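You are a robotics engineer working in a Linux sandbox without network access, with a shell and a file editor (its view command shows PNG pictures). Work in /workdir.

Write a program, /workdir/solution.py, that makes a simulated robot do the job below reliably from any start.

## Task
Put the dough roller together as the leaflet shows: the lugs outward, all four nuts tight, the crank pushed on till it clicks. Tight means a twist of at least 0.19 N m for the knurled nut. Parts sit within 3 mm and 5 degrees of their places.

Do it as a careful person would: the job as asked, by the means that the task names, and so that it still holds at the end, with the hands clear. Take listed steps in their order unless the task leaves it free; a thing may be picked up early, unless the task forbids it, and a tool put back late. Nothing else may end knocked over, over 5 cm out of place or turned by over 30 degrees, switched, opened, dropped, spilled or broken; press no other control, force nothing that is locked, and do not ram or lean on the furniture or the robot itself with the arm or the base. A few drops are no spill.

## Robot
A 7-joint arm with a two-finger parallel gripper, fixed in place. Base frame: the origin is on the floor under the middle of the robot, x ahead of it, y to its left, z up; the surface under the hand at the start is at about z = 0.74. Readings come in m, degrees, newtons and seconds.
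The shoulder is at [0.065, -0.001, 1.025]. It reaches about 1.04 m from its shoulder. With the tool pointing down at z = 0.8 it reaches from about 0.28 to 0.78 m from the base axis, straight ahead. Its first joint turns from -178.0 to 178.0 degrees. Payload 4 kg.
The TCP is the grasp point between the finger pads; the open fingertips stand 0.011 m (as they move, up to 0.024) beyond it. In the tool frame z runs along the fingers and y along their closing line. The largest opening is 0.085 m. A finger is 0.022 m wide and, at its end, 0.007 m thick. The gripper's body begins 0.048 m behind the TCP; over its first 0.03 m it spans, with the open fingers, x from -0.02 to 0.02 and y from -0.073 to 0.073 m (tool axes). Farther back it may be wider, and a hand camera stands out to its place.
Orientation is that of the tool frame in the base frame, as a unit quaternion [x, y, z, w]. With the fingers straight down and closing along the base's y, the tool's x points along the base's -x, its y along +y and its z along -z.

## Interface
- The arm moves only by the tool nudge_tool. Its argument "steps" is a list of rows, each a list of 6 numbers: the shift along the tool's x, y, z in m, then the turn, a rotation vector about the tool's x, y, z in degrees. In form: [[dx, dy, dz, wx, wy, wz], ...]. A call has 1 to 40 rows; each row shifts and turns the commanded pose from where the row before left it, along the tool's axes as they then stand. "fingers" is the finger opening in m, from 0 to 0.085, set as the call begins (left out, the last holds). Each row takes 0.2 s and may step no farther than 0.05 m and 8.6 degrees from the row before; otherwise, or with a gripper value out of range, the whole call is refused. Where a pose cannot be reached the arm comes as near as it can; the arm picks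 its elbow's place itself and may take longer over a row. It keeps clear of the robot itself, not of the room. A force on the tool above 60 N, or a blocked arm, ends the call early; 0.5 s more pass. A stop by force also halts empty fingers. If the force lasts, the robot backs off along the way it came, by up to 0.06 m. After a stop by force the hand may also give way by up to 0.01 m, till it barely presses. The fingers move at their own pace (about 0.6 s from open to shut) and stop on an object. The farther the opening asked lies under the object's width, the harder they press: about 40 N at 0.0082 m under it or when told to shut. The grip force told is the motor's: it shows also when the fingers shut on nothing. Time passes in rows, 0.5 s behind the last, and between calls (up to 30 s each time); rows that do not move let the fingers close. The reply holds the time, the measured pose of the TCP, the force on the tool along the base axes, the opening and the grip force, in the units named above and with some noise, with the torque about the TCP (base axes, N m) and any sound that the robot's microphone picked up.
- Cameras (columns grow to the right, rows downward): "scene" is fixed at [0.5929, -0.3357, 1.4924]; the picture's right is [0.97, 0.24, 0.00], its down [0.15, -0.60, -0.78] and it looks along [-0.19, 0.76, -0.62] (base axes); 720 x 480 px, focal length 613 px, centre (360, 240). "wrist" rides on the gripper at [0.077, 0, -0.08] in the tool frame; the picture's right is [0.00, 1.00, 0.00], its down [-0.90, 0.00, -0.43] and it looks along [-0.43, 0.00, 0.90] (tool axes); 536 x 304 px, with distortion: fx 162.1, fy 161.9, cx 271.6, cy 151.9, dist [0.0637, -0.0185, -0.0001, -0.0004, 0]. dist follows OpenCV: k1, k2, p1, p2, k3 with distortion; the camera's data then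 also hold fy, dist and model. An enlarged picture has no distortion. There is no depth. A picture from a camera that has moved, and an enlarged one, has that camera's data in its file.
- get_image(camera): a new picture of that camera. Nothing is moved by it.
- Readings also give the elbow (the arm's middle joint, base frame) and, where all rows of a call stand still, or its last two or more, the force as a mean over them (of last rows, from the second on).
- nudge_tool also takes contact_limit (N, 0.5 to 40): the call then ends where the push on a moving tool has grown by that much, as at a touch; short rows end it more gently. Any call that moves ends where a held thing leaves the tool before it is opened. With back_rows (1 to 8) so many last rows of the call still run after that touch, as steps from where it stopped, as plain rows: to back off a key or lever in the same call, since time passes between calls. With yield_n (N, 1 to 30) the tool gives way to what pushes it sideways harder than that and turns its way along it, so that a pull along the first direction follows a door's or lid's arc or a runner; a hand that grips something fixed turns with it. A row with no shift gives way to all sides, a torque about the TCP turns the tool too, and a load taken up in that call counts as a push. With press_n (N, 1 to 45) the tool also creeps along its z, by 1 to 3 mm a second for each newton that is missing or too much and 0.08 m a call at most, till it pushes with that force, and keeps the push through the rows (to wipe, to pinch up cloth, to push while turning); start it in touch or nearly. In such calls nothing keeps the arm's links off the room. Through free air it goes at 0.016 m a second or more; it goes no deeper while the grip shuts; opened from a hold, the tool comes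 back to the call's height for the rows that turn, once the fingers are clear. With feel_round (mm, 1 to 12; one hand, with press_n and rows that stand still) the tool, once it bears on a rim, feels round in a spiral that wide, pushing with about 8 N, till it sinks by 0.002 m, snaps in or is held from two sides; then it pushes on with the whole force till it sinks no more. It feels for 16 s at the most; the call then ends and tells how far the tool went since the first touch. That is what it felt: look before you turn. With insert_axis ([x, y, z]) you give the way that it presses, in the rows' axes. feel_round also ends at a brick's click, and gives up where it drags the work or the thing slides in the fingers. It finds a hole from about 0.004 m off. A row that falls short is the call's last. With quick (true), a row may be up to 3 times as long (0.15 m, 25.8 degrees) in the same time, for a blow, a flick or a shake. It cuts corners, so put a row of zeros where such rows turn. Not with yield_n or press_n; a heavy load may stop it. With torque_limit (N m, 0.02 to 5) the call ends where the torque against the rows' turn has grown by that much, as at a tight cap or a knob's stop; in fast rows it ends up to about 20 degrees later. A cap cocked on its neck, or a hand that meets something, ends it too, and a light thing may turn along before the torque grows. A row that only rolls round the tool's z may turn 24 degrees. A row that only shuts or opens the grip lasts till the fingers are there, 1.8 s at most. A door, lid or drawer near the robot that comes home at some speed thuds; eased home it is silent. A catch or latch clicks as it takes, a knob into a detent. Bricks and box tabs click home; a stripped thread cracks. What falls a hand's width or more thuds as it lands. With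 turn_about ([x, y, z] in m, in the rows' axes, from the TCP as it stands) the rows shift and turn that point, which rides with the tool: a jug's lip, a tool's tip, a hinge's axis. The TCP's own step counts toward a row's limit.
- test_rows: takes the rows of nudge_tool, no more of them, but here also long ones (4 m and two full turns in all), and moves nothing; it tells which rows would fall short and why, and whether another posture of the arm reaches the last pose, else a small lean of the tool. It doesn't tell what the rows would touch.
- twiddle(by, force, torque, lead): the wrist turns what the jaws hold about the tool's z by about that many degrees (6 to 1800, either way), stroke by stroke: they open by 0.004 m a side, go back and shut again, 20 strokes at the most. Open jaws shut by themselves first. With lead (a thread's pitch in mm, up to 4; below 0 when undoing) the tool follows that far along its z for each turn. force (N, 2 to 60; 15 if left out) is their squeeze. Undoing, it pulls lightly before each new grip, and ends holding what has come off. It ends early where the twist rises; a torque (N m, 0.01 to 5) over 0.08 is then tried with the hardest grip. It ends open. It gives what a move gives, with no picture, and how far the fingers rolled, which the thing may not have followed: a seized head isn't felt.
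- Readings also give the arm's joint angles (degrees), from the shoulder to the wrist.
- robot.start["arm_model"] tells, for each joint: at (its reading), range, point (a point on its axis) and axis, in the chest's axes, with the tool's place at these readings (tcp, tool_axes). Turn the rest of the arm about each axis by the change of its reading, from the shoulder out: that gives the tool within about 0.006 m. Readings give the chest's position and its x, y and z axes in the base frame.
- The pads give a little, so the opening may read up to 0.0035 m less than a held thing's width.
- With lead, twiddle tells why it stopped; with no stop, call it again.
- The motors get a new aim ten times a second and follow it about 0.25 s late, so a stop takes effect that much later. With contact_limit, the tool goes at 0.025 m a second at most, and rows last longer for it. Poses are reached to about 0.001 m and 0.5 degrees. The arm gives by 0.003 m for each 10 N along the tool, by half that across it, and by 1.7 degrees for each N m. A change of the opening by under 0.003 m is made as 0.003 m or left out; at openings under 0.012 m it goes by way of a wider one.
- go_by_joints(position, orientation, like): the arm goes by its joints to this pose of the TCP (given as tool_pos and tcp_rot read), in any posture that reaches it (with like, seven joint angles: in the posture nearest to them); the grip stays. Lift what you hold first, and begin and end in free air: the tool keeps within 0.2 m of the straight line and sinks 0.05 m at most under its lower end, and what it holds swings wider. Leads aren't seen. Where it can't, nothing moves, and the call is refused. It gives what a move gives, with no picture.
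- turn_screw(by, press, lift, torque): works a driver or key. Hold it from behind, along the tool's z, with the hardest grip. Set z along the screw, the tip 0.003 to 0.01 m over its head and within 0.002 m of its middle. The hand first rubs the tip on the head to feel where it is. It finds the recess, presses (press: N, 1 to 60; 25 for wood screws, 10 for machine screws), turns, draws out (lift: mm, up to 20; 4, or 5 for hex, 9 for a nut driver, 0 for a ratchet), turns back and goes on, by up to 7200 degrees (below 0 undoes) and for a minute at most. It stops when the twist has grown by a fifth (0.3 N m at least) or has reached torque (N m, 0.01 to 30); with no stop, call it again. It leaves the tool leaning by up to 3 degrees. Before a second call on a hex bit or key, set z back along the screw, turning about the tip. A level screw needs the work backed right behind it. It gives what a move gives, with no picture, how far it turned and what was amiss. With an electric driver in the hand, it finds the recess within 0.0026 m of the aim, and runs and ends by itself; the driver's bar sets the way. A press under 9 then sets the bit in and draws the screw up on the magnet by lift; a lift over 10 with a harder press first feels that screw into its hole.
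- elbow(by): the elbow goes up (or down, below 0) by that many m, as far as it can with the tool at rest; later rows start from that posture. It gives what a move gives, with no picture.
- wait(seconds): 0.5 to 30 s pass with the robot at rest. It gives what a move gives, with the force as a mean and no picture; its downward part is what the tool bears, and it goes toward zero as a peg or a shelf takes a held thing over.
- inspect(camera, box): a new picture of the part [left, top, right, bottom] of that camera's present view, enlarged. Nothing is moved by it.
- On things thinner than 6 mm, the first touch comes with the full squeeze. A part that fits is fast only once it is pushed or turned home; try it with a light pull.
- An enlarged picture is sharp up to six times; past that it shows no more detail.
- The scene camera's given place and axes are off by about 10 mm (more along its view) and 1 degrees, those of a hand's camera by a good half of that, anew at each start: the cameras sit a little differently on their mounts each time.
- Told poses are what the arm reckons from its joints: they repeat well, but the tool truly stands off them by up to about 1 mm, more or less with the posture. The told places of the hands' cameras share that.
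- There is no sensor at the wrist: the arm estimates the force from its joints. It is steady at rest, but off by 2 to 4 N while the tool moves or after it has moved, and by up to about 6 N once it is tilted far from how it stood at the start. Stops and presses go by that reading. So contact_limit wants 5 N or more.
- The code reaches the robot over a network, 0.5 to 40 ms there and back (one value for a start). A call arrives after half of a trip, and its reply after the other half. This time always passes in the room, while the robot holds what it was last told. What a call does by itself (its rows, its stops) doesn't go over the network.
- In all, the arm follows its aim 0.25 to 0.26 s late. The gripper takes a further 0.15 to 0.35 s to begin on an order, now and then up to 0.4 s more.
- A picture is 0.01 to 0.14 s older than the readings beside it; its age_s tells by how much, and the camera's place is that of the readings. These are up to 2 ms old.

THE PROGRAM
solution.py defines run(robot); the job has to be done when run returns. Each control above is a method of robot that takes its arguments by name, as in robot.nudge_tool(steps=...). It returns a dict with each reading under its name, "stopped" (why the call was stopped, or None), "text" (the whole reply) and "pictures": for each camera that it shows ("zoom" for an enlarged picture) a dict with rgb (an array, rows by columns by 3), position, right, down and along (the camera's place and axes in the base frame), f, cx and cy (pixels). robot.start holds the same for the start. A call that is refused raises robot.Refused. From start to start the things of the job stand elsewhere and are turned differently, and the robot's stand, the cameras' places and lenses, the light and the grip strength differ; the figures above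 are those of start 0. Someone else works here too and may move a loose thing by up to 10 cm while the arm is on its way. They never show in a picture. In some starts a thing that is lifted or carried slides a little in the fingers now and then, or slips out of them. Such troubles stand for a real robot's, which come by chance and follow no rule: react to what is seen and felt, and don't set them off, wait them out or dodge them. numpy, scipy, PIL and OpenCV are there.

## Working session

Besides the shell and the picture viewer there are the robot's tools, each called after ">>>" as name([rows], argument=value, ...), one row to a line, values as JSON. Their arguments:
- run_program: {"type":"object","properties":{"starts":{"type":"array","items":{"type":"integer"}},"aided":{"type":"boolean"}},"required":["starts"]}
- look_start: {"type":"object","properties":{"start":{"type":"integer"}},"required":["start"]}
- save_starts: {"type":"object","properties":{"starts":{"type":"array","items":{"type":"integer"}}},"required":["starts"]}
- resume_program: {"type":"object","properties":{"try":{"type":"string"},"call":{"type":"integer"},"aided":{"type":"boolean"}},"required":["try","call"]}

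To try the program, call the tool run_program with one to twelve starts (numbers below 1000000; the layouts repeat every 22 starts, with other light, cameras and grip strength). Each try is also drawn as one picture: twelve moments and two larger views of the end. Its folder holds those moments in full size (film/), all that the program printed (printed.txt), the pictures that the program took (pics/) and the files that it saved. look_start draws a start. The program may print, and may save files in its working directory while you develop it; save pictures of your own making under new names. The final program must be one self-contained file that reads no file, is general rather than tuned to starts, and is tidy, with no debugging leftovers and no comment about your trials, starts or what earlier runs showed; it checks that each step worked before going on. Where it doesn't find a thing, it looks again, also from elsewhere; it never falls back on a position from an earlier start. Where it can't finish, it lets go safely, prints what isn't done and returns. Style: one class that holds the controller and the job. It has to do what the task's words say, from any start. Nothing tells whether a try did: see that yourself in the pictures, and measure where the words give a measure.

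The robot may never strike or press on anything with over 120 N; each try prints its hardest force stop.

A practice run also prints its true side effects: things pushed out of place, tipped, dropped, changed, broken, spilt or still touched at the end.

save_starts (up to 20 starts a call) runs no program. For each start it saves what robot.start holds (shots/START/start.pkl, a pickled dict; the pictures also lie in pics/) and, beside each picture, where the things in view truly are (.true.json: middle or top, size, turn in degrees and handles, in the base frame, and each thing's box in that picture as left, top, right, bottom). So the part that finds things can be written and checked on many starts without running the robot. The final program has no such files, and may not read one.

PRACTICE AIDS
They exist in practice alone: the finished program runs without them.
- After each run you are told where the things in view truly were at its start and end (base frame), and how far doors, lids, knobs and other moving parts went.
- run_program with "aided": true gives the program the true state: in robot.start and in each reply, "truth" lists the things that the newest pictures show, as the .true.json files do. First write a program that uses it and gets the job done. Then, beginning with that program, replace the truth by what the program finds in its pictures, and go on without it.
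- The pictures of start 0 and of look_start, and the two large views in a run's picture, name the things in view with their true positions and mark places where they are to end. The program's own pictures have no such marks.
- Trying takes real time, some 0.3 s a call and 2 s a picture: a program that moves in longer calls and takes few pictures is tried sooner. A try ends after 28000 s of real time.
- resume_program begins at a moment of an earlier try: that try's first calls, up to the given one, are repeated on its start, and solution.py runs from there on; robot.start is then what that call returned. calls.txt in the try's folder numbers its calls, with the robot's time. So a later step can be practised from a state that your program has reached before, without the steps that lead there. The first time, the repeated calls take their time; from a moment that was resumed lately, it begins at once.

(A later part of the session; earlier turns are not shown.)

```bash
cd /workdir && sed -n 1,470p src/f_job.py
```

```text
# ---------------------------------------------------------------- the job

STEPS = ("bush", "driving roller", "spacer", "idle roller", "pressure block", "bridge", "nut", "crank")
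# Patches of colour that may be parts: colour, least and most area, kinds.
PATCHES = (("pale", 2.5e-3, 2.5e-2, tuple(ROLLERS)), ("pale", 2e-4, 4e-3, ("spacer",)),
           ("green", 2.5e-4, 4e-3, ("bridge", "crank")), ("brass", 2e-4, 3e-3, ("bush",)),
           ("red", 2e-4, 3e-3, ("pressure block",)), ("black", 1.3e-4, 1.6e-3, ("nut",)))
# Spots to look at in a search, in the frame's axes.
STATIONS = ((-0.3, -0.03), (0.28, -0.03), (0.12, 0.22), (0.0, -0.17), (-0.14, 0.17), (0.36, 0.2), (-0.42, -0.16),
            (0.36, -0.17))
# Ways in which a part may have slid in the fingers (mm, mm, degrees).
SLIDES = [(across, along, pitch) for across, along in ((0, 0), (0, 6), (-6, 2), (6, 2)) for pitch in (-14, 0, 14)]
CRUISE = 0.33  # the height over the table at which the hand travels
AMPLE = 6 * MM  # room enough round the hand
SURE = 0.45  # the least mark of a fit that counts as a part
PITCH, THREAD = 1 * MM, 6.4 * MM  # a nut's travel for each turn, and in all
TIGHT = 0.19  # N m


def thing(kind, pose, askew=False):
    return Record(kind=kind, shape=shape_of(kind), pose=pose, askew=askew, regrips=0)


def doubt(kinds):
    """How far the middle of a part may lie from that of its patch of colour."""
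    return 0.06 if kinds[0] in ROLLERS or "crank" in kinds else 0.025


def place_for(pose, entry, cost=0.0, seat=None, turning=False):
    """Where a part may be let go, the way in (backward from there), and the seat in which it then ends."""
    return Record(pose=pose, entry=entry, cost=cost, seat=seat, turning=turning)


class DoughRollerJob:
    """Controller and job. A step that goes wrong raises RuntimeError; the part is then tried anew."""

    def __init__(self, robot):
        self.robot = robot
        self.arm = measure_arm(robot.start)
        self.frame, self.fixed, self.loose, self.held = None, [], [], None
        self.ground = []  # spots where the table is known to be
        self.way = []  # the tool poses by which the hand gets back up into free air
        self.put = None  # the plan for the seat last aimed at
        self.mishap = None  # where a part was lost
        self.bad_grips, self.unfound, self.clicked = [], set(), False
        self.read(robot.start)
        self.lens = robot.start["pictures"]["wrist"]
        self.camera = inverse(self.tool) @ make_view(self.lens).told
        self.mount = np.eye(4)
        self.table, self.table_colour = 0.74, None

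    # ------------------------------------------------------------ moving

    def read(self, reply):
        """Takes in the readings of a call; tells why the call stopped early, if it did."""
        self.reply = reply
        for line in reply["text"].splitlines():
            if line.startswith("heard"):
                self.clicked = "pop" not in line and (self.clicked or "snap" in line or "click" in line)
        self.tool = shift(*reply["tool_pos"])
        self.tool[:3, :3] = Rotation.from_quat(reply["tcp_rot"]).as_matrix()
        self.aim = self.tool
        if self.held and reply["opening"] / MM < self.held.grip.width - 6:
            kind, self.held = self.held.kind, None
            self.mishap = self.tool[:3, 3] * (1, 1, 0) + self.table * UP
            if self.put and gap(self.tool, self.put.loaded[1])[0] > 0.1:
                self.put = None
            raise RuntimeError(f"the {kind} has left the fingers")
        return reply["stopped"]

    def follow(self, poses, step=0.03, **options):
        """Moves the tool through these poses; tells why it stopped early, if it did.

        Rows count from the commanded pose, which is not told: aim is a running guess at it.
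        """
        path = [self.aim]
        for pose in poses:
            path += between(path[-1], pose, step)
        moves = [inverse(a) @ b for a, b in zip(path, path[1:])]
        rows = [[*map(float, move[:3, 3]), *map(float, np.degrees(rotation_vector(move)))] for move in moves]
        for first in range(0, len(rows), 40):
            stop = self.read(self.robot.nudge_tool(steps=rows[first:first + 40], **options))
            if stop:
                return stop
        distance, angle = gap(path[-1], self.tool)
        if distance < 0.003 and angle < 1.5:
            self.aim = blend(path[-1], self.tool, 0.45)
        return None

    def move(self, poses, step=0.03, **options):
        """Moves through free air, and checks that the tool got there."""
        stop = self.follow(poses, step, **options)
        distance, angle = gap(self.tool, poses[-1])
        if distance > (0.003 if stop else 0.01) or angle > 4:
            raise RuntimeError(f"the hand did not get where it was to go ({stop})")

    def set_fingers(self, opening):
        aim = self.aim
        self.read(self.robot.nudge_tool(steps=[[0.0] * 6], fingers=float(min(opening, 85) * MM)))
        self.aim = aim

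    def leave(self):
        """Goes up the rest of the way that the hand is on."""
        if len(self.way) > 1:
            ahead = 1 + int(np.argmin([min(gap(pose, self.tool)[0] for pose in between(a, b, 0.003))
                                       for a, b in zip(self.way, self.way[1:])]))
            if ahead == 1 and gap(self.tool, self.way[1])[0] > 0.004:
                self.move([self.way[1]], 0.01)
            if len(self.way) > 2:
                self.move(self.way[max(ahead, 2):])
        self.way = []

    def back_out(self):
        """Gets the hand into free air after a mishap: by the way it came, or else straight up."""
        for attempt in range(4):
            try:
                if attempt >= 2:
                    self.way, rise = [], max(0.0, self.table + CRUISE - self.tool[2, 3])
                    self.follow([shift(z=rise) @ self.tool], contact_limit=15)
                return self.leave()
            except (RuntimeError, self.robot.Refused) as trouble:
                print(f"backing out: {trouble}")

    def hop(self, pose, joints, halvings=3):
        """Goes to a pose by the joints; where that is refused, by way of the posture halfway there."""
        try:
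            return self.read(self.robot.go_by_joints(
                position=pose[:3, 3].tolist(), orientation=Rotation.from_matrix(pose[:3, :3]).as_quat().tolist(),
                like=joints.tolist()))
        except self.robot.Refused:
            if not halvings:
                return self.follow([pose])
        middle = (joints + self.reply["joint angles"]) / 2
        while middle[1] > -30 and tool_at(self.arm, middle)[2, 3] < self.table + CRUISE:
            middle[1] -= 2
        return self.hop(tool_at(self.arm, middle), middle, halvings - 1) or self.hop(pose, joints, halvings - 1)

    def fly(self, way):
        """Goes to the top of a way."""
        self.leave()
        top, joints = way[-1], posture(self.arm, way[-1])
        if np.abs(joints - self.reply["joint angles"]).max() > 5:
            stop = self.hop(top, joints)
            if stop or gap(self.tool, top)[0] > 0.03:
                raise RuntimeError(f"the arm did not get across ({stop})")

    def descend(self, way, until=1):
        """Goes down a way, to its last stretch."""
        self.way = way
        if len(way) > until:
            self.move(way[until:][::-1])

    def go_before(self, way):
        """Goes to the beginning of a way's last stretch, from anywhere."""
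        if gap(self.tool, way[1])[0] > 0.02:
            self.fly(way)
            self.descend(way)
        else:
            self.way = way
            self.move([way[1]], 0.004)

    def settle(self, pose, back):
        """Comes to a pose again and again from a little way back, till the joints' friction is made up for."""
        for _ in range(5):
            self.move([shift(*back * 0.006) @ pose, pose], 0.002)
            miss = self.tool[:3, 3] - pose[:3, 3]
            if np.linalg.norm(np.cross(miss, back)) < 0.35 * MM and gap(self.tool, pose)[1] < 0.35:
                break

    # ------------------------------------------------------------ planning

    def obstacles(self, but=None):
        return [(item.shape, item.pose) for item in self.fixed + self.loose if item is not but]

    def plan_way(self, tool, choices, opening, but=None, load=None, beside=None):
        """The roomiest way up from a tool pose that begins with one of these choices of legs.

        load rides on the tool and must be clear after the first leg; beside stays where it is.
        """
        hand, obstacles = hand_shape(round(opening)), self.obstacles(but)
        best = None
        for legs in choices:
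            poses = way_up(self.arm, tool, legs, self.table + CRUISE)
            if poses is None or lowest(hand, tool) < self.table + MM:
                continue
            if beside and room_along(self.arm, poses[:3], [(hand, np.eye(4))], [beside], MM) < min(
                    0.4 * MM, clearance(hand, tool, [beside]) - 0.2 * MM):
                continue
            room = room_along(self.arm, poses, [(hand, np.eye(4))], obstacles, AMPLE)
            if room < (0.1 * MM if self.held else MM) or (best and room <= best.room):
                continue
            if load and room_along(self.arm, poses[1:], [load], obstacles, 2 * MM) < MM:
                continue
            best = Record(poses=poses, room=room, cost=1.2 * ((AMPLE - room) / MM) ** 2)
            if room >= AMPLE:
                break
        return best

    def plan_call(self, part, grip, place, slacks, lift=None, retreat=None):
        """The ways of the empty and of the loaded hand to a part that lies, or is to lie, at place.

        slacks are by how much the empty fingers may be wider than the part (mm), the preferred first;
        lift and retreat prescribe the first legs of the loaded and of the empty hand.
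        """
        tool = place @ grip.pose
        back = -tool[:3, 2]
        taken = part is self.held
        if not taken and clearance(hand_shape(round(grip.width + 4)), tool, [(part.shape, place)], 2 * MM) < 1.5 * MM:
            return None
        lifts = [lift] if lift else [[0.04 * UP], [0.012 * UP, 0.12 * back], [0.09 * UP]]
        retreats = [retreat] if retreat else [[0.055 * back], [0.055 * UP], [0.055 * back, 0.08 * back]]
        loaded = self.plan_way(tool, lifts, grip.width, part, load=(part.shape, inverse(grip.pose)))
        for slack in slacks if loaded else ():
            empty = self.plan_way(tool, retreats, grip.width + slack, part, beside=(part.shape, place))
            if empty:
                return Record(place=place, grip=grip, tool=tool, loaded=loaded.poses, empty=empty.poses,
                              opening=grip.width + slack, cost=max(loaded.cost, empty.cost) + slacks[0] - slack)
        return None

    def reluctance(self, tool):
        """The cost of taking hold with the tool in this pose: more, where a grip like it has failed."""
        gaps = [gap(tool, other) for other in self.bad_grips]
        return strain(self.arm, tool) + 25 * sum(distance < 0.005 and angle < 12 for distance, angle in gaps)

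    def effort(self, place, grip):
        tool = place.pose @ grip.pose
        rise = np.inf if tool[2, 2] > -0.2 else rise_for(grip.width, tool, self.table)
        return np.inf if rise > 9 * MM else strain(self.arm, tool, place.turning) + place.cost + 2 * rise / MM

    def plan_put(self, part, grip, goal, bound=np.inf):
        """The best way to bring a part in this grip to one of the goal's places."""
        best = None
        costs = [self.effort(place, grip) for place in goal]
        for rank, k in enumerate(np.argsort(costs)):
            if costs[k] >= bound - 1 or rank > (5 if best else 12):
                break
            rise = rise_for(grip.width, goal[k].pose @ grip.pose, self.table)
            call = self.plan_call(part, grip, shift(z=rise) @ goal[k].pose, (6,), [goal[k].entry])
            if call and call.cost + costs[k] < bound:
                best, call.goal = call, goal[k]
                bound = best.cost = call.cost + costs[k]
        return best

    def plan_carry(self, part, goal, bound=np.inf):
        """The best grip for taking a lying part to the goal."""
        best = None
        final = goal[0].seat is not None
        grips = [grip for grip in grips_for(part.kind, part.pose, self.table, part.askew) if grip.fits or not final]
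        near = [grip.cost + 8 * grip.skew * final + self.reluctance(part.pose @ grip.pose) for grip in grips]
        far = [min(self.effort(place, grip) for place in goal) if cost < np.inf else np.inf
               for grip, cost in zip(grips, near)]
        patience = 400
        for k in np.argsort(np.add(near, far)):
            patience -= 1
            if near[k] + far[k] >= bound or patience < 0:
                break
            pick = self.plan_call(part, grips[k], part.pose, (12, 6))
            if pick:
                cost = near[k] + pick.cost
                put = self.plan_put(part, grips[k], goal, bound - cost)
                if put:
                    best = Record(part=part, grip=grips[k], pick=pick, goal=goal, final=final, cost=cost + put.cost)
                    bound, patience = best.cost - 3, max(30, 4 * best.cost)
        return best

    def seat_goal(self, kind, pose, entry):
        """The places in which a part counts as seated; if need be, a block slides the last bit by itself."""
        entry = self.frame.pose[:3, :3] @ np.array(entry) * MM
        seats = [self.frame.pose @ pose @ twin for twin in twins(kind)]
        return [place_for(shift(z=short) @ seat, entry - short * UP, short and 35 + short / MM, seat, kind == "nut")
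                for seat in seats for short in ((0, 0.007, 0.014) if kind in ("bush", "spacer") else (0,))]

    def free_stands(self, part):
        """Roomy places on the table, among those where things have been seen standing, each turned every way."""
        hull = ConvexHull(np.array(self.ground)).equations
        grid = np.array([(x, y, 0) for x in np.arange(-0.5, 0.5, 0.025) for y in np.arange(-0.3, 0.3, 0.025)])
        spots = carry(self.frame.pose, grid)
        spots = spots[(spots[:, :2] @ hull[:, :2].T + hull[:, 2]).max(1) < 0.01 - 0.5 * part.shape.radius]
        room = np.min([np.linalg.norm(spots[:, None, :2] - carry(pose, shape.probes[::3])[None, :, :2], axis=2).min(1)
                       - (0.04 if shape.high[2] > 0.1 else 0) for shape, pose in self.obstacles(part)], axis=0)
        room -= part.shape.radius
        reach = np.linalg.norm(spots[:, :2] - self.arm.shoulder[:2], axis=1)
        costs = 60 * abs(reach - 0.5) + 400 * np.maximum(0, 0.05 - room)
        chosen = []
        for k in np.argsort(costs):
            if room[k] > 0 and all(np.linalg.norm(spots[k] - other) > 0.07 for other, _ in chosen):
                chosen.append((spots[k], costs[k]))
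        return [(shift(*spot) @ turn("z", yaw), cost) for spot, cost in chosen[:5] for yaw in range(0, 360, 20)]

    def rest_goal(self, part):
        """Where to set a part down in any of its rests, or else turned as it is; a roller goes back where it lay."""
        if part.kind in ROLLERS:
            return [place_for(part.pose, 0.025 * UP, 300)] * (part is self.held)
        now = self.tool @ inverse(part.grip.pose) if part is self.held else part.pose
        return [place_for(stand @ rest, 0.025 * UP, cost + 300 + 30 * rank) for stand, cost in self.free_stands(part)
                for rank, rest in enumerate(rests(part.kind) + [grounded(part.shape, now)])]

    def regrip_goals(self, part, seat):
        """Where to set a part down for a new grip: upright, so that it can go on to its seat; or turned halfway."""
        upright, *others = rests(part.kind)
        stands = self.free_stands(part)
        lying = shift(z=self.table) @ upright
        options = [grip for grip in grips_for(part.kind, lying, self.table) if grip.fits]
        hopes = [grip.cost + 8 * grip.skew + min(self.effort(place, grip) for place in seat) for grip in options]
        finals = []
        for k in np.argsort(hopes):
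            if hopes[k] >= min([cost + 8 for _, cost in finals], default=np.inf) or len(finals) > 30:
                break
            put = self.plan_put(part, options[k], seat)
            if put:
                finals.append((options[k], options[k].cost + 8 * options[k].skew + put.cost))
        places, obstacles = [], self.obstacles(part)
        for stand, cost in stands:
            for total, k in sorted((strain(self.arm, stand @ upright @ grip.pose) + final, k)
                                   for k, (grip, final) in enumerate(finals))[:4]:
                grip = finals[k][0]
                if total < np.inf and clearance(hand_shape(round(grip.width + 12)), stand @ upright @ grip.pose,
                                                obstacles) > AMPLE:
                    places.append(place_for(stand @ upright, 0.025 * UP, cost + total))
                    break
        halfway = [place_for(stand @ rest, 0.025 * UP, cost + 200) for stand, cost in stands for rest in others
                   if part.pose[2, 2] + 0.3 < rest[2, 2] < 0.5]
        return [goal for goal in (places, halfway) if goal]

    def plan_rescue(self, part):
        """The roomiest grip on a part in a tight place, to wriggle it out and set it down in the open."""
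        obstacles, goal = self.obstacles(part), self.rest_goal(part)
        grips = [grip for grip in grips_for(part.kind, part.pose, self.table, part.askew)
                 if strain(self.arm, part.pose @ grip.pose) < 25]
        grips.sort(key=lambda grip: 0.2 * MM * grip.cost - clearance(hand_shape(round(grip.width + 6)),
                                                                     part.pose @ grip.pose, obstacles, 0.01))
        for grip in grips[:20]:
            legs = self.plan_put(part, grip, goal) and wriggle(self.arm, part, grip, obstacles)
            pick = legs and self.plan_call(part, grip, part.pose, (6,), legs, legs)
            if pick:
                return Record(part=part, grip=grip, pick=pick, goal=goal, final=False, cost=pick.cost)
        return None

    def choose(self, kind, seat):
        """The best part of a kind and its grip: straight to the seat if that goes well, else to a new grip."""
        parts = [part for part in self.loose if part.kind == kind]
        best = None
        for part in parts:
            best = self.plan_carry(part, seat, best.cost if best else np.inf) or best
        if best is None or best.cost > 40 and not any(part.regrips for part in parts):
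            for part in parts:
                for goal in self.regrip_goals(part, seat):
                    plan = self.plan_carry(part, goal, best.cost - 10 if best else np.inf)
                    if plan:
                        best = plan
                        break
        return best or next(filter(None, (self.plan_rescue(part) for part in parts if not part.regrips)), None)

    # ------------------------------------------------------------ looking

    def picture(self, points=None):
        """A picture of the hand camera; given points, the part that shows them, enlarged."""
        if points is None:
            picture = self.robot.get_image(camera="wrist")["pictures"]["wrist"]
        else:
            seen = carry(inverse(self.tool @ self.camera @ self.mount), points)
            rays = np.clip(seen[:, :2] / np.maximum(seen[:, 2:], 0.02), -1.7, 1.7)
            square = (rays ** 2).sum(1, keepdims=True)
            k1, k2 = self.lens["dist"][:2]
            size = np.array(self.lens["rgb"].shape[1::-1], float)
            pixels = np.clip(rays * (1 + k1 * square + k2 * square ** 2) * self.lens["f"]
                             + (self.lens["cx"], self.lens["cy"]), 0, size)
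            half = size / 2 * np.clip((np.ptp(pixels, axis=0) / size).max(), 1 / 5.9, 0.98)
            middle = np.clip((pixels.min(0) + pixels.max(0)) / 2, half, size - half)
            window = np.r_[middle - half, middle + half].tolist()
            picture = self.robot.inspect(camera="wrist", box=window)["pictures"]["zoom"]
        view = paint(make_view(picture), self.table_colour)
        view.pose, view.tool = view.told @ self.mount, view.told @ inverse(self.camera)
        opening = self.held.grip.width if self.held else self.reply["opening"] / MM
        view.hand = (hand_shape(round(opening), False), view.tool)
        view.blockers = [view.hand] + self.obstacles()
        if points is None:
            self.table_colour = view.table
        return view

    def go_and_face(self, point, distance, slopes=(0, 15, 30, 45), bearing=180, spin=0):
        """Points the camera at a point. Bearing (where the camera stands) and spin (where the picture's
        top is) count from the direction away from the robot. Tells whether there was a way."""
        outward = heading(point - self.arm.shoulder)
        for slope in slopes:
            along = -(turn("z", outward + bearing) @ turn("y", slope))[:3, 2]
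            right = unit(np.cross(along, turn("z", outward + spin)[:3, 0]))
            camera = shift(*point - distance * along)
            camera[:3, :3] = np.column_stack([right, np.cross(along, right), along])
            tool = camera @ inverse(self.camera)
            way = strain(self.arm, tool) < 30 and self.plan_way(tool, [[]], 85)
            if way and tool[2, 3] > self.table + 0.24:
                self.fly(way.poses)
                self.descend(way.poses, 0)
                return True
        return False

    def spot_frame(self, view):
        """The frame's rough pose in a picture, or None."""
        best = (None, 0.3)
        for middle, area in blobs(view, "green", self.table + 0.06, whole=False)[:3]:
            if area > 3e-3:
                poses = [shift(*middle[:2], self.table) @ turn("z", yaw) for yaw in range(0, 360, 5)]
                best = max(best, locate(shape_of("frame"), [view], poses, 0.13, 0.004)[0], key=lambda fit: fit[1])
        return best[0]

    def find_frame(self):
        """Finds the frame and the leaflet: in the scene picture, else by looking round with the hand camera."""
        for azimuth in (None, 20, 60, -20, 100, -60):
            if azimuth is None:
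                view = paint(make_view(self.robot.get_image(camera="scene")["pictures"]["scene"]))
            elif self.go_and_face(carry(turn("z", azimuth), (0.55, 0, self.table)), 0.48):
                view = self.picture()
            rough = self.spot_frame(view)
            if rough is not None and self.calibrate(rough):
                break
        else:
            raise LookupError("the frame was not found")
        view.blockers.append((shape_of("frame"), rough))
        poses = [rough @ shift(x, 0.21) @ turn("z", yaw) for x in (-0.3, 0, 0.3) for yaw in range(-24, 25, 3)]
        leaflet, mark = locate(shape_of("leaflet"), [view], poses, 0.16, 0.005)[0]
        if mark > 0.2:
            self.fixed.append(thing("leaflet", self.frame.pose @ inverse(rough) @ leaflet))

    def calibrate(self, rough):
        """Measures the frame, and how the hand camera sits on its mount, from several sides; tells if it could."""
        shape = shape_of("frame")
        self.go_and_face(carry(rough, shape.middle), 0.36)
        pose = self.spot_frame(self.picture())
        if pose is None:
            return False
        views = []
        for distance, slopes, bearing, spin in ((0.36, (0, 15), 180, 0), (0.36, (35, 25, 15), 110, -30),
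                                                (0.3, (5, 15, 25), 200, -100), (0.36, (35, 25, 15), 250, 30),
                                                (0.3, (5, 15, 25), 160, 100), (0.28, (10, 0), 0, 0)):
            if self.go_and_face(carry(pose, shape.middle), distance, slopes, bearing, spin):
                views.append(self.picture(carry(pose, shape.middle + (shape.vertices - shape.middle) * 1.15)))
                views[-1].blockers = [views[-1].hand]

        def place(x, view):
            return pose @ twist(x[:6]), view.told @ twist(x[6:])

        spread = [0.01, 0.01, 0.002, 0.001, 0.001, 0.05] + [0.006] * 3 + [0.012] * 3
        x, share, _ = fit_edges(shape, views, place, spread, np.array([14, 10, 7, 5, 3, 2, 1, 1]) * MM)
        if share < 0.45:
            return False
        self.frame, self.mount = thing("frame", pose @ twist(x[:6])), twist(x[6:])
        self.fixed.append(self.frame)
        self.table = self.frame.pose[2, 3]
        self.ground = list(carry(self.frame.pose, shape.vertices)[:, :2])
        return True

    def support(self, shape, pose):
        """How far a shape hovers over the table or the things on it; below zero, how far it reaches into them."""
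        return min(lowest(shape, pose) - self.table, clearance(shape, pose, self.obstacles()))

    def recognise(self, kinds, spot, views):
        """Enters the part of one of these kinds that the pictures show near a spot; with one picture, if upright."""
        askew, found = len(views) > 1, []
        for kind in kinds:
            shape = shape_of(kind)
            fits = locate(shape, views, lying_poses(kind, spot, self.table, not askew), doubt(kinds),
                          0.0015 if kind in ROLLERS else 0.0008, 24 if askew else 3, askew)
            for pose, mark in sorted(fits, key=lambda fit: 30 * askew * abs(self.support(shape, fit[0])) - fit[1]):
                if (mark > SURE and max(in_sight(shape, pose, view) for view in views) > 0.5
                        and self.support(shape, pose) > -0.005
                        and (kind not in ROLLERS or any(roller_kind(pose, view) == kind for view in views))):
                    if kind in ("spacer", "bridge") and pose[2, 2] < 0:
```

```bash
cd /workdir && sed -n 470,913p src/f_job.py
```

```text
                    if kind in ("spacer", "bridge") and pose[2, 2] < 0:
                        pose = pose @ shift(z=shape.high[2]) @ turn("x", 180)
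                    found.append((sum(evidence(shape, pose, view, mark) for view in views), thing(kind, pose, askew)))
                    break
        if found:
            self.add(max(found, key=lambda entry: entry[0])[1])

    def picture_for(self, kinds, spot):
        return self.picture(around(spot, doubt(kinds) + max(shape_of(kind).radius for kind in kinds)))

    def look_closely(self, kind, ray):
        """Looks from several sides for a part that lies somewhere along a line of sight, any way up."""
        spot, wide, close = ray[0], [], []
        for slopes, bearing in (((30, 20), 90), ((30, 20), 270), ((0, 15, 30), 180), ((45, 35), 150), ((45, 35), 210)):
            if len(close) < 3 and self.go_and_face(spot, 0.38, slopes, bearing):
                wide.append(self.picture())
                spot = triangulate(ray, COLOUR_OF[kind], wide)
                close.insert(0, self.picture_for([kind], spot))
        if close:
            self.recognise([kind], spot, close)

    def add(self, part):
        """Enters a part in the list of loose ones; under a roller, looks for the cradle."""
        if any(item.kind == part.kind and gap(item.pose, part.pose)[0] < 0.003 for item in self.loose):
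            return
        middle = carry(part.pose, part.shape.middle)
        self.loose = [item for item in self.loose
                      if np.linalg.norm(carry(item.pose, item.shape.middle) - middle) > 0.02] + [part]
        self.ground.append(middle[:2])
        if part.kind in ROLLERS and abs(part.pose[2, 3] - self.table - CRADLE_AXIS * MM) < 0.003:
            view = self.picture(around(middle, 0.17))
            under = shift(*part.pose[:2, 3], self.table) @ turn("z", heading(part.pose[:3, 0]))
            pose, mark = max((fit_lying(shape_of("cradle"), under @ shift(0, side * CRADLE_LANE * MM), [view],
                                        np.array([3, 2, 1]) * MM) for side in (-1, 1)), key=lambda fit: fit[1])
            if mark > 0.3 or not any(item.kind == "cradle" for item in self.fixed):
                self.fixed = [item for item in self.fixed if item.kind != "cradle"] + [thing("cradle", pose)]

    def scan(self):
        """Brings the list of loose parts up to date with a wide picture, which it gives.

        After a mishap, parts may lie any way up and are left to the closer look of a search.
        """
        view = self.picture()
        self.loose = [part for part in self.loose if not is_missing(part.shape, part.pose, view)]
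        for colour, least, most, kinds in PATCHES if self.mishap is None else ():
            tried = []
            while True:
                view.blockers = [view.hand] + self.obstacles()
                spots = [spot for spot, area in blobs(view, colour, self.table + 0.015)
                         if least < area < most and self.within_range(spot, view, tried)]
                if not spots:
                    break
                tried.append(spots[0])
                self.recognise(kinds, spots[0], [self.picture_for(kinds, spots[0])])
        return view

    def within_range(self, spot, view, tried):
        return (np.linalg.norm(spot - self.frame.pose[:3, 3]) < 0.75 and np.linalg.norm(spot - view.pose[:3, 3]) < 0.62
                and all(np.linalg.norm(spot - other) > 0.025 for other in tried))

    def missing(self):
        """The kinds of which not all parts have been found."""
        known = [item.kind for item in self.fixed + self.loose]
        return [kind for kind in STEPS if known.count(kind) < len(seats_for(kind))]

    def search(self):
        """Looks over the table from one station after another, till no part is missing."""
        self.leave()
        self.set_fingers(85)
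        stations = list(carry(self.frame.pose, [(x, y, 0) for x, y in STATIONS]))
        for spin in (0, 80, -80):
            tried = {kind: [] for kind in STEPS}
            for station in stations if self.mishap is None else [self.mishap] + stations:
                if self.missing() and self.go_and_face(station, 0.42, spin=spin):
                    view = self.scan()
                    for kind in self.missing() if self.mishap is not None else ():
                        self.follow_up(kind, view, tried[kind])
            if self.mishap is None:
                self.mishap = stations[0]
        self.unfound = set(self.missing())
        if not self.unfound:
            self.mishap = None

    def follow_up(self, kind, view, tried):
        """Looks closely at the patches in a wide picture that might be a missing part, the likeliest first."""
        colour, least, most, _ = next(patch for patch in PATCHES if kind in patch[3])
        view.blockers = [view.hand] + self.obstacles()
        middle, eye = self.frame.pose[:3, 3], view.pose[:3, 3]
        spots = [spot for bare, reach in ((0.1, np.inf), (0, 0.3))
                 for spot, area in blobs(view, colour, self.table + 0.01, bare=bare)
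                 if 0.5 * least < area < 3 * most and np.linalg.norm(spot - middle) < reach]
        for spot in sorted(spots, key=lambda spot: np.linalg.norm(spot - self.mishap)):
            if kind in self.missing() and self.within_range(spot, view, tried):
                tried.append(spot)
                self.look_closely(kind, np.linspace(spot, spot + (eye - spot) * 0.2 / (eye - spot)[2], 50))

    def sight_lying(self, part):
        """Measures a lying part from close by; tells whether it is still there."""
        middle = carry(part.pose, part.shape.middle)
        view = self.picture(carry(part.pose, part.shape.vertices) * 1.4 - 0.4 * middle)
        view.blockers = [view.hand] + self.obstacles(part)
        pose, mark = fit_lying(part.shape, part.pose, [view], np.array([4, 3, 2, 1, 0.6]) * MM)
        poses = [shift(*middle) @ turn("z", yaw) @ shift(*-middle) @ part.pose for yaw in range(-12, 13, 4)]
        other, other_mark = locate(part.shape, [view], poses, 0.02, 0.0008, tries=1)[0]
        part.pose = other if other_mark > mark + 0.03 else pose
        return max(mark, other_mark) > 0.35

    def sight_held(self, also=np.zeros((0, 3))):
        """Measures how the held part sits in the fingers, where it may have slid; gives the picture.

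        A part that cannot be made out there counts as askew.
        """
        part = self.held
        corners = carry(self.tool @ inverse(part.grip.pose), part.shape.vertices)
        view = self.picture(np.vstack([corners * 1.3 - 0.3 * corners.mean(0), also]))
        pivot = shift(z=(5 + finger_rise(part.grip.width)) * MM)

        def place(x, view):
            return view.tool @ pivot @ twist(x) @ inverse(pivot) @ inverse(part.grip.pose), view.pose

        near = [0.001, 0.0001, 0.001, 0.0005, 0.02, 0.0005]
        wide = [0.005, 0.0001, 0.005, 0.0005, 0.15, 0.0005]
        x, share, _ = fit_edges(part.shape, [view], place, near, np.array([2, 1.5, 1, 0.5, 0.4]) * MM)
        for across, along, pitch in SLIDES:
            other, other_share, _ = fit_edges(part.shape, [view], place, wide, np.array([4, 2.5, 1.5, 0.8, 0.4]) * MM,
                                              [across * MM, 0, along * MM, 0, np.radians(pitch), 0], most=200)
            if other_share > share + 0.04:
                x, share = other, other_share
        part.askew = share < 0.25
        if not part.askew:
            part.grip.pose = inverse(place(x, view)[0]) @ view.tool
        view.blockers.append((part.shape, view.tool @ inverse(part.grip.pose)))
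        return view

    def sight_frame(self, view):
        """The frame's pose as this picture has it."""
        def place(x, view):
            return self.frame.pose @ twist(x), view.pose

        view.blockers = [entry for entry in view.blockers if entry[0] is not self.frame.shape]
        spread = [0.0007] * 3 + [0.001] * 3
        x, _, _ = fit_edges(self.frame.shape, [view], place, spread, np.array([2, 1, 0.6, 0.4]) * MM)
        return place(x, view)[0]

    def sight_put(self, put):
        """Corrects the tool's pose at the seat by a picture of both the held part and the frame."""
        part = self.held
        mouth = carry(self.tool @ inverse(part.grip.pose), part.shape.middle) - 0.01 * unit(put.goal.entry)
        view = self.sight_held(around(mouth, 0.035))
        put.tool = self.sight_frame(view) @ inverse(self.frame.pose) @ put.place @ part.grip.pose

    def sight_seated(self, kind, put):
        """The part that is in this seat or on its way in, if there is one."""
        shape, seat, back = shape_of(kind), put.goal.seat, unit(put.goal.entry)
        poses = [seat @ twin for twin in twins(kind)] if kind == "crank" else [seat]
        corners = np.vstack([carry(pose, shape.vertices) for pose in poses])
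        view = self.picture(np.vstack([corners, around(corners.mean(0) + 0.005 * back, 0.045)]))
        seen = self.sight_frame(view) @ inverse(self.frame.pose)
        view.blockers = [view.hand] + [(other, seen @ pose) for other, pose in self.obstacles()]
        pose = max(poses, key=lambda pose: colour_match(shape, seen @ pose, view))
        play, swing = 0.002 if kind in ROLLERS else 0.0003, 0.1 if kind == "crank" else 0.005
        spread = [play, 0.0003, 0.0003, swing, 0.005, 0.005, 0.002]
        best, least = None, 0.3
        for short in np.arange(0, np.linalg.norm(put.goal.entry), 0.004):
            def place(x, view, short=short):
                return seen @ shift(*back * (short + x[6])) @ pose @ twist(x[:6]), view.pose

            x, share, count = fit_edges(shape, [view], place, spread, np.array([2.5, 1.5, 1, 0.5]) * MM, most=200)
            mark = np.sqrt(share * colour_match(shape, place(x, view)[0], view)) * count / (count + 10)
            if mark > least:
                best, least = thing(kind, inverse(seen) @ place(x, view)[0]), mark + 0.05
        return best

    # ------------------------------------------------------------ handling

    def grasp(self, part, call):
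        """Goes the last stretch down to a part and shuts the fingers on it."""
        grip, way = call.grip, call.empty
        tool = part.pose @ grip.pose
        self.way = [tool, tool @ inverse(way[0]) @ way[1]] + way[2:]
        self.bad_grips.append(tool)
        self.move([self.way[1]])
        if self.follow([tool], 0.005, contact_limit=8):
            self.move([tool], 0.002, contact_limit=8)
        self.set_fingers(0)
        if abs(self.reply["opening"] / MM - grip.width + 1) > 3:
            self.set_fingers(call.opening)
            raise RuntimeError(f"the fingers did not close on the {part.kind} as they should")
        self.bad_grips.pop()
        miss = inverse(tool) @ self.tool
        sits = twist(np.r_[miss[:3, 3], rotation_vector(miss)] * (1, 0, 1, 0, 1, 0))
        part.grip, self.held = Record(pose=grip.pose @ sits, width=grip.width), part

    def pick(self, plan):
        """Takes up a part as planned; tells whether it was still there to be taken."""
        part, call = plan.part, plan.pick
        self.fly(call.empty)
        if self.reply["opening"] < 0.08:
            self.set_fingers(85)
        known = list(self.loose)
        self.scan()
        if list(map(id, known)) != list(map(id, self.loose)):
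            return False
        self.set_fingers(call.opening)
        self.descend(call.empty)
        there = self.sight_lying(part)
        distance, angle = gap(part.pose, call.place)
        if there and (distance > 0.005 or angle > 5 and part.kind != "nut"):
            return False
        if there:
            if part.kind == "nut":
                part.pose[:3, :3] = call.place[:3, :3]
            self.grasp(part, call)
            self.way = [self.tool, part.pose @ inverse(call.place) @ call.loaded[1]] + call.loaded[2:]
        else:
            self.mishap = part.pose[:3, 3]
        self.loose = [item for item in self.loose if item is not part]
        self.leave()
        return there

    def release(self, put):
        """Opens the fingers a little and draws them off the part."""
        self.held = None
        self.way = [pose @ inverse(put.empty[0]) @ self.tool for pose in put.empty]
        self.set_fingers(put.opening)
        self.move([self.way[1]], 0.01)

    def set_down(self, goals):
        """Sets the held part down at the first of these goals that its grip allows, or else anyhow."""
        part, self.put = self.held, None
        goals = goals + [self.rest_goal(part)]
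        put = next(filter(None, (self.plan_put(part, part.grip, goal) for goal in goals)), None)
        if put is None:
            raise RuntimeError(f"there is no way to set the {part.kind} down")
        self.fly(put.loaded)
        self.descend(put.loaded)
        self.follow([shift(z=-0.004) @ put.tool], 0.003, contact_limit=6)
        part.pose, part.askew, part.regrips = put.goal.pose, False, part.regrips + 1
        self.loose.append(part)
        self.release(put)

    def take(self, kind, seat):
        """Ends with a part of this kind in the hand, in a grip that suits the seat."""
        for _ in range(12):
            if set(self.missing()) - (self.unfound - {kind}):
                self.search()
            plan = self.choose(kind, seat)
            if plan is None:
                break
            if self.pick(plan):
                if plan.final:
                    return
                self.sight_held()
                self.set_down([plan.goal])
        raise LookupError(f"no {kind} was found that could be taken")

    def line_up(self, seat):
        """Brings the held part before the mouth of its seat; tells whether its grip allows that."""
        part = self.held
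        self.sight_held()
        if part.askew:
            return False
        for _ in range(4):
            put = self.plan_put(part, part.grip, seat)
            if put is None:
                return False
            self.put, seat, entry, planned = put, [put.goal], put.goal.entry, put.tool
            self.go_before(put.loaded)
            self.sight_put(put)
            distance, angle = gap(put.tool, planned)
            if distance < 0.0025 and angle < 2:
                self.way = put.loaded = [put.tool, shift(*entry) @ put.tool] + put.loaded[2:]
                self.settle(put.loaded[1], unit(entry))
                return True
        raise RuntimeError(f"the {part.kind} does not keep still in the fingers")

    def short_of(self, put):
        return (self.tool[:3, 3] - put.tool[:3, 3]) @ unit(put.goal.entry)

    def way_round(self, put):
        """The way to shift a part that has caught: a block outward, a roller off its gear or off its collar."""
        if self.held.kind in ROLLERS:
            return self.frame.pose[:3, 0] * (1 if self.short_of(put) > 0.018 else -1)
        return put.place[:3, 0] * (self.held.kind in BLOCKS)

    def slide_in(self, put, rest=0.0):
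        """Moves the part along its way in till it bears, with no more than rest left; feels round if it catches."""
        back = unit(put.goal.entry)
        line = put.tool
        for attempt in range(5):
            if attempt in (1, 3):
                line = shift(*self.way_round(put) * 0.8 * MM) @ line
                self.follow([shift(*back * (self.short_of(put) + 0.002)) @ line], 0.002)
            elif attempt == 2:
                self.read(self.robot.nudge_tool(steps=[[0.0] * 6] * 3, press_n=8, feel_round=3,
                                                insert_axis=(-back @ self.tool[:3, :3]).tolist()))
                line = shift(*-back * self.short_of(put)) @ self.tool
            if self.short_of(put) > rest - 0.001:
                self.follow([shift(*back * (rest - 0.003)) @ line], 0.004, contact_limit=6)
            if self.short_of(put) < rest + 0.0015:
                return
        raise RuntimeError(f"the {self.held.kind} did not go in")

    def bed_roller(self, put):
        """Lays the roller into its bearings, midway between them, so that the next blocks pass its ends."""
        self.slide_in(put)
        self.sight_put(put)
        axis = self.frame.pose[:3, 0]
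        for _ in range(6):
            if abs((self.tool[:3, 3] - put.tool[:3, 3]) @ axis - 0.2 * MM) < 0.35 * MM:
                break
            bedded = shift(*axis * 0.2 * MM) @ put.tool
            self.move([shift(z=0.004) @ bedded, bedded], 0.002)

    def twiddle(self, put, height, degrees, torque):
        """Turns on the nut that stands so high over its seat; tells whether it resisted as a tight one does."""
        if self.short_of(put) > height + 1.5 * MM:
            self.move([shift(*put.tool[:3, 3] + height * UP - self.tool[:3, 3]) @ self.tool], 0.003)
        stop = self.read(self.robot.twiddle(by=degrees, force=15, torque=torque, lead=PITCH / MM))
        self.way = [pose @ inverse(put.empty[0]) @ self.tool for pose in put.empty]
        slipped = re.search(r"at about ([\d.]+) N m", stop or "")
        if stop and "torque asked" not in stop and not (slipped and float(slipped[1]) > 1.3 * TIGHT):
            raise RuntimeError(f"the nut could not be turned ({stop})")
        return bool(stop)

    def screw_down(self, put):
        """Sets the nut on its thread and turns it till it twice resists with well over the twist called tight."""
        if self.short_of(put) > THREAD + 0.0015:
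            self.slide_in(put, THREAD)
        self.held, stops, height = None, 0, self.short_of(put)
        for _ in range(16):
            if self.twiddle(put, height, 360, 1.6 * TIGHT):
                stops += 1 + self.twiddle(put, height, 90, 2.4 * TIGHT)
            if stops >= 2:
                return
            if self.short_of(put) < -0.004:
                break
            height = max(height - PITCH, -0.5 * MM)
        raise RuntimeError("the nut did not get tight")

    def push(self, way, force):
        """Moves slowly this way till the force has grown by so much; tells whether it did."""
        return bool(self.follow([shift(*way * (6 + force) * MM) @ self.tool], 1.2 * MM, contact_limit=force))

    def press_on(self, put):
        """Pushes the crank on till it clicks, tries it with a light pull and pushes it home again."""
        back = unit(put.goal.entry)
        self.clicked = False
        self.slide_in(put, 0.004)
        for force in (8, 16, 28, 40):
            self.push(-back, force)
            if self.clicked:
                break
        else:
            self.read(self.robot.nudge_tool(steps=[[0.0] * 6] * 10, press_n=45,
                                            insert_axis=(-back @ self.tool[:3, :3]).tolist()))
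            self.follow([put.tool], 0.003)
        fast = self.push(back, 6) and self.short_of(put) < 0.005
        self.push(-back, min(40, force + 4))
        if not self.clicked and not (fast and self.short_of(put) < 0.001):
            raise RuntimeError("the crank did not click home")

    def check_seat(self, kind, driven):
        """Looks whether a part sits in the seat last aimed at; takes hold of one that is only on its way in."""
        put = self.put
        self.set_fingers(put.opening)
        if gap(self.tool, put.empty[1])[0] > 0.02:
            self.go_before(put.empty)
        part = self.sight_seated(kind, put)
        if part is None:
            self.put = None
            return False
        back = unit(put.goal.entry)
        short = (part.pose[:3, 3] - put.goal.seat[:3, 3]) @ back
        upside_down = kind == "nut" and short < -0.003
        if driven and short < 0.002 and not upside_down:
            part.pose[:3, 3] = put.goal.seat[:3, 3]
            self.fixed.append(part)
            return True
        part.pose = shift(*back * short) @ put.goal.seat
        self.grasp(part, put)
        self.way = put.loaded
        if upside_down:
            part.grip.pose = shift(z=0.0208) @ turn("x", 180) @ part.grip.pose
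            raise RuntimeError("the nut is upside down")
        return False

    def fit(self, kind, pose, entry):
        """Puts one part into its seat, and sees that it is there."""
        insert = {"nut": self.screw_down, "crank": self.press_on, "driving roller": self.bed_roller,
                  "idle roller": self.bed_roller}.get(kind, self.slide_in)
        self.put, driven = None, False
        for attempt in range(12):
            seat = self.seat_goal(kind, pose @ turn("x", 11.25 * attempt * (kind == "idle roller")), entry)
            try:
                at_seat = self.put and not self.held
                if at_seat and self.check_seat(kind, driven or insert == self.slide_in):
                    return
                driven = False
                if not self.held:
                    at_seat = False
                    self.take(kind, seat)
                if at_seat or self.line_up(seat):
                    insert(self.put)
                    driven = True
                    self.release(self.put)
                else:
                    self.set_down(self.regrip_goals(self.held, seat))
            except (RuntimeError, self.robot.Refused) as trouble:
                print(f"{kind}: {trouble}")
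                self.back_out()
        raise LookupError(f"no way was found to fit the {kind}")

    def let_go(self):
        """Puts down what the hand holds: at a free spot, else on whatever lies under it."""
        try:
            self.set_down([])
        except (RuntimeError, self.robot.Refused) as trouble:
            print(f"letting go: {trouble}")
            self.back_out()
        if self.held:
            self.held, self.way = None, []
            self.follow([shift(z=self.table - self.tool[2, 3]) @ self.tool], contact_limit=6)
            self.set_fingers(self.reply["opening"] / MM + 12)

    def run(self):
        try:
            self.find_frame()
            for kind in STEPS:
                for pose, entry in seats_for(kind):
                    self.fit(kind, pose, entry)
            print("The dough roller is put together.")
        except Exception as trouble:
            fitted = [item.kind for item in self.fixed]
            left = {kind: len(seats_for(kind)) - fitted.count(kind) for kind in STEPS}
            print(f"Not finished: {trouble}. Still to fit:",
                  ", ".join(f"{count} x {kind}" for kind, count in left.items() if count))
            if self.held:
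                self.let_go()
        self.back_out()


def run(robot):
    DoughRollerJob(robot).run()
```

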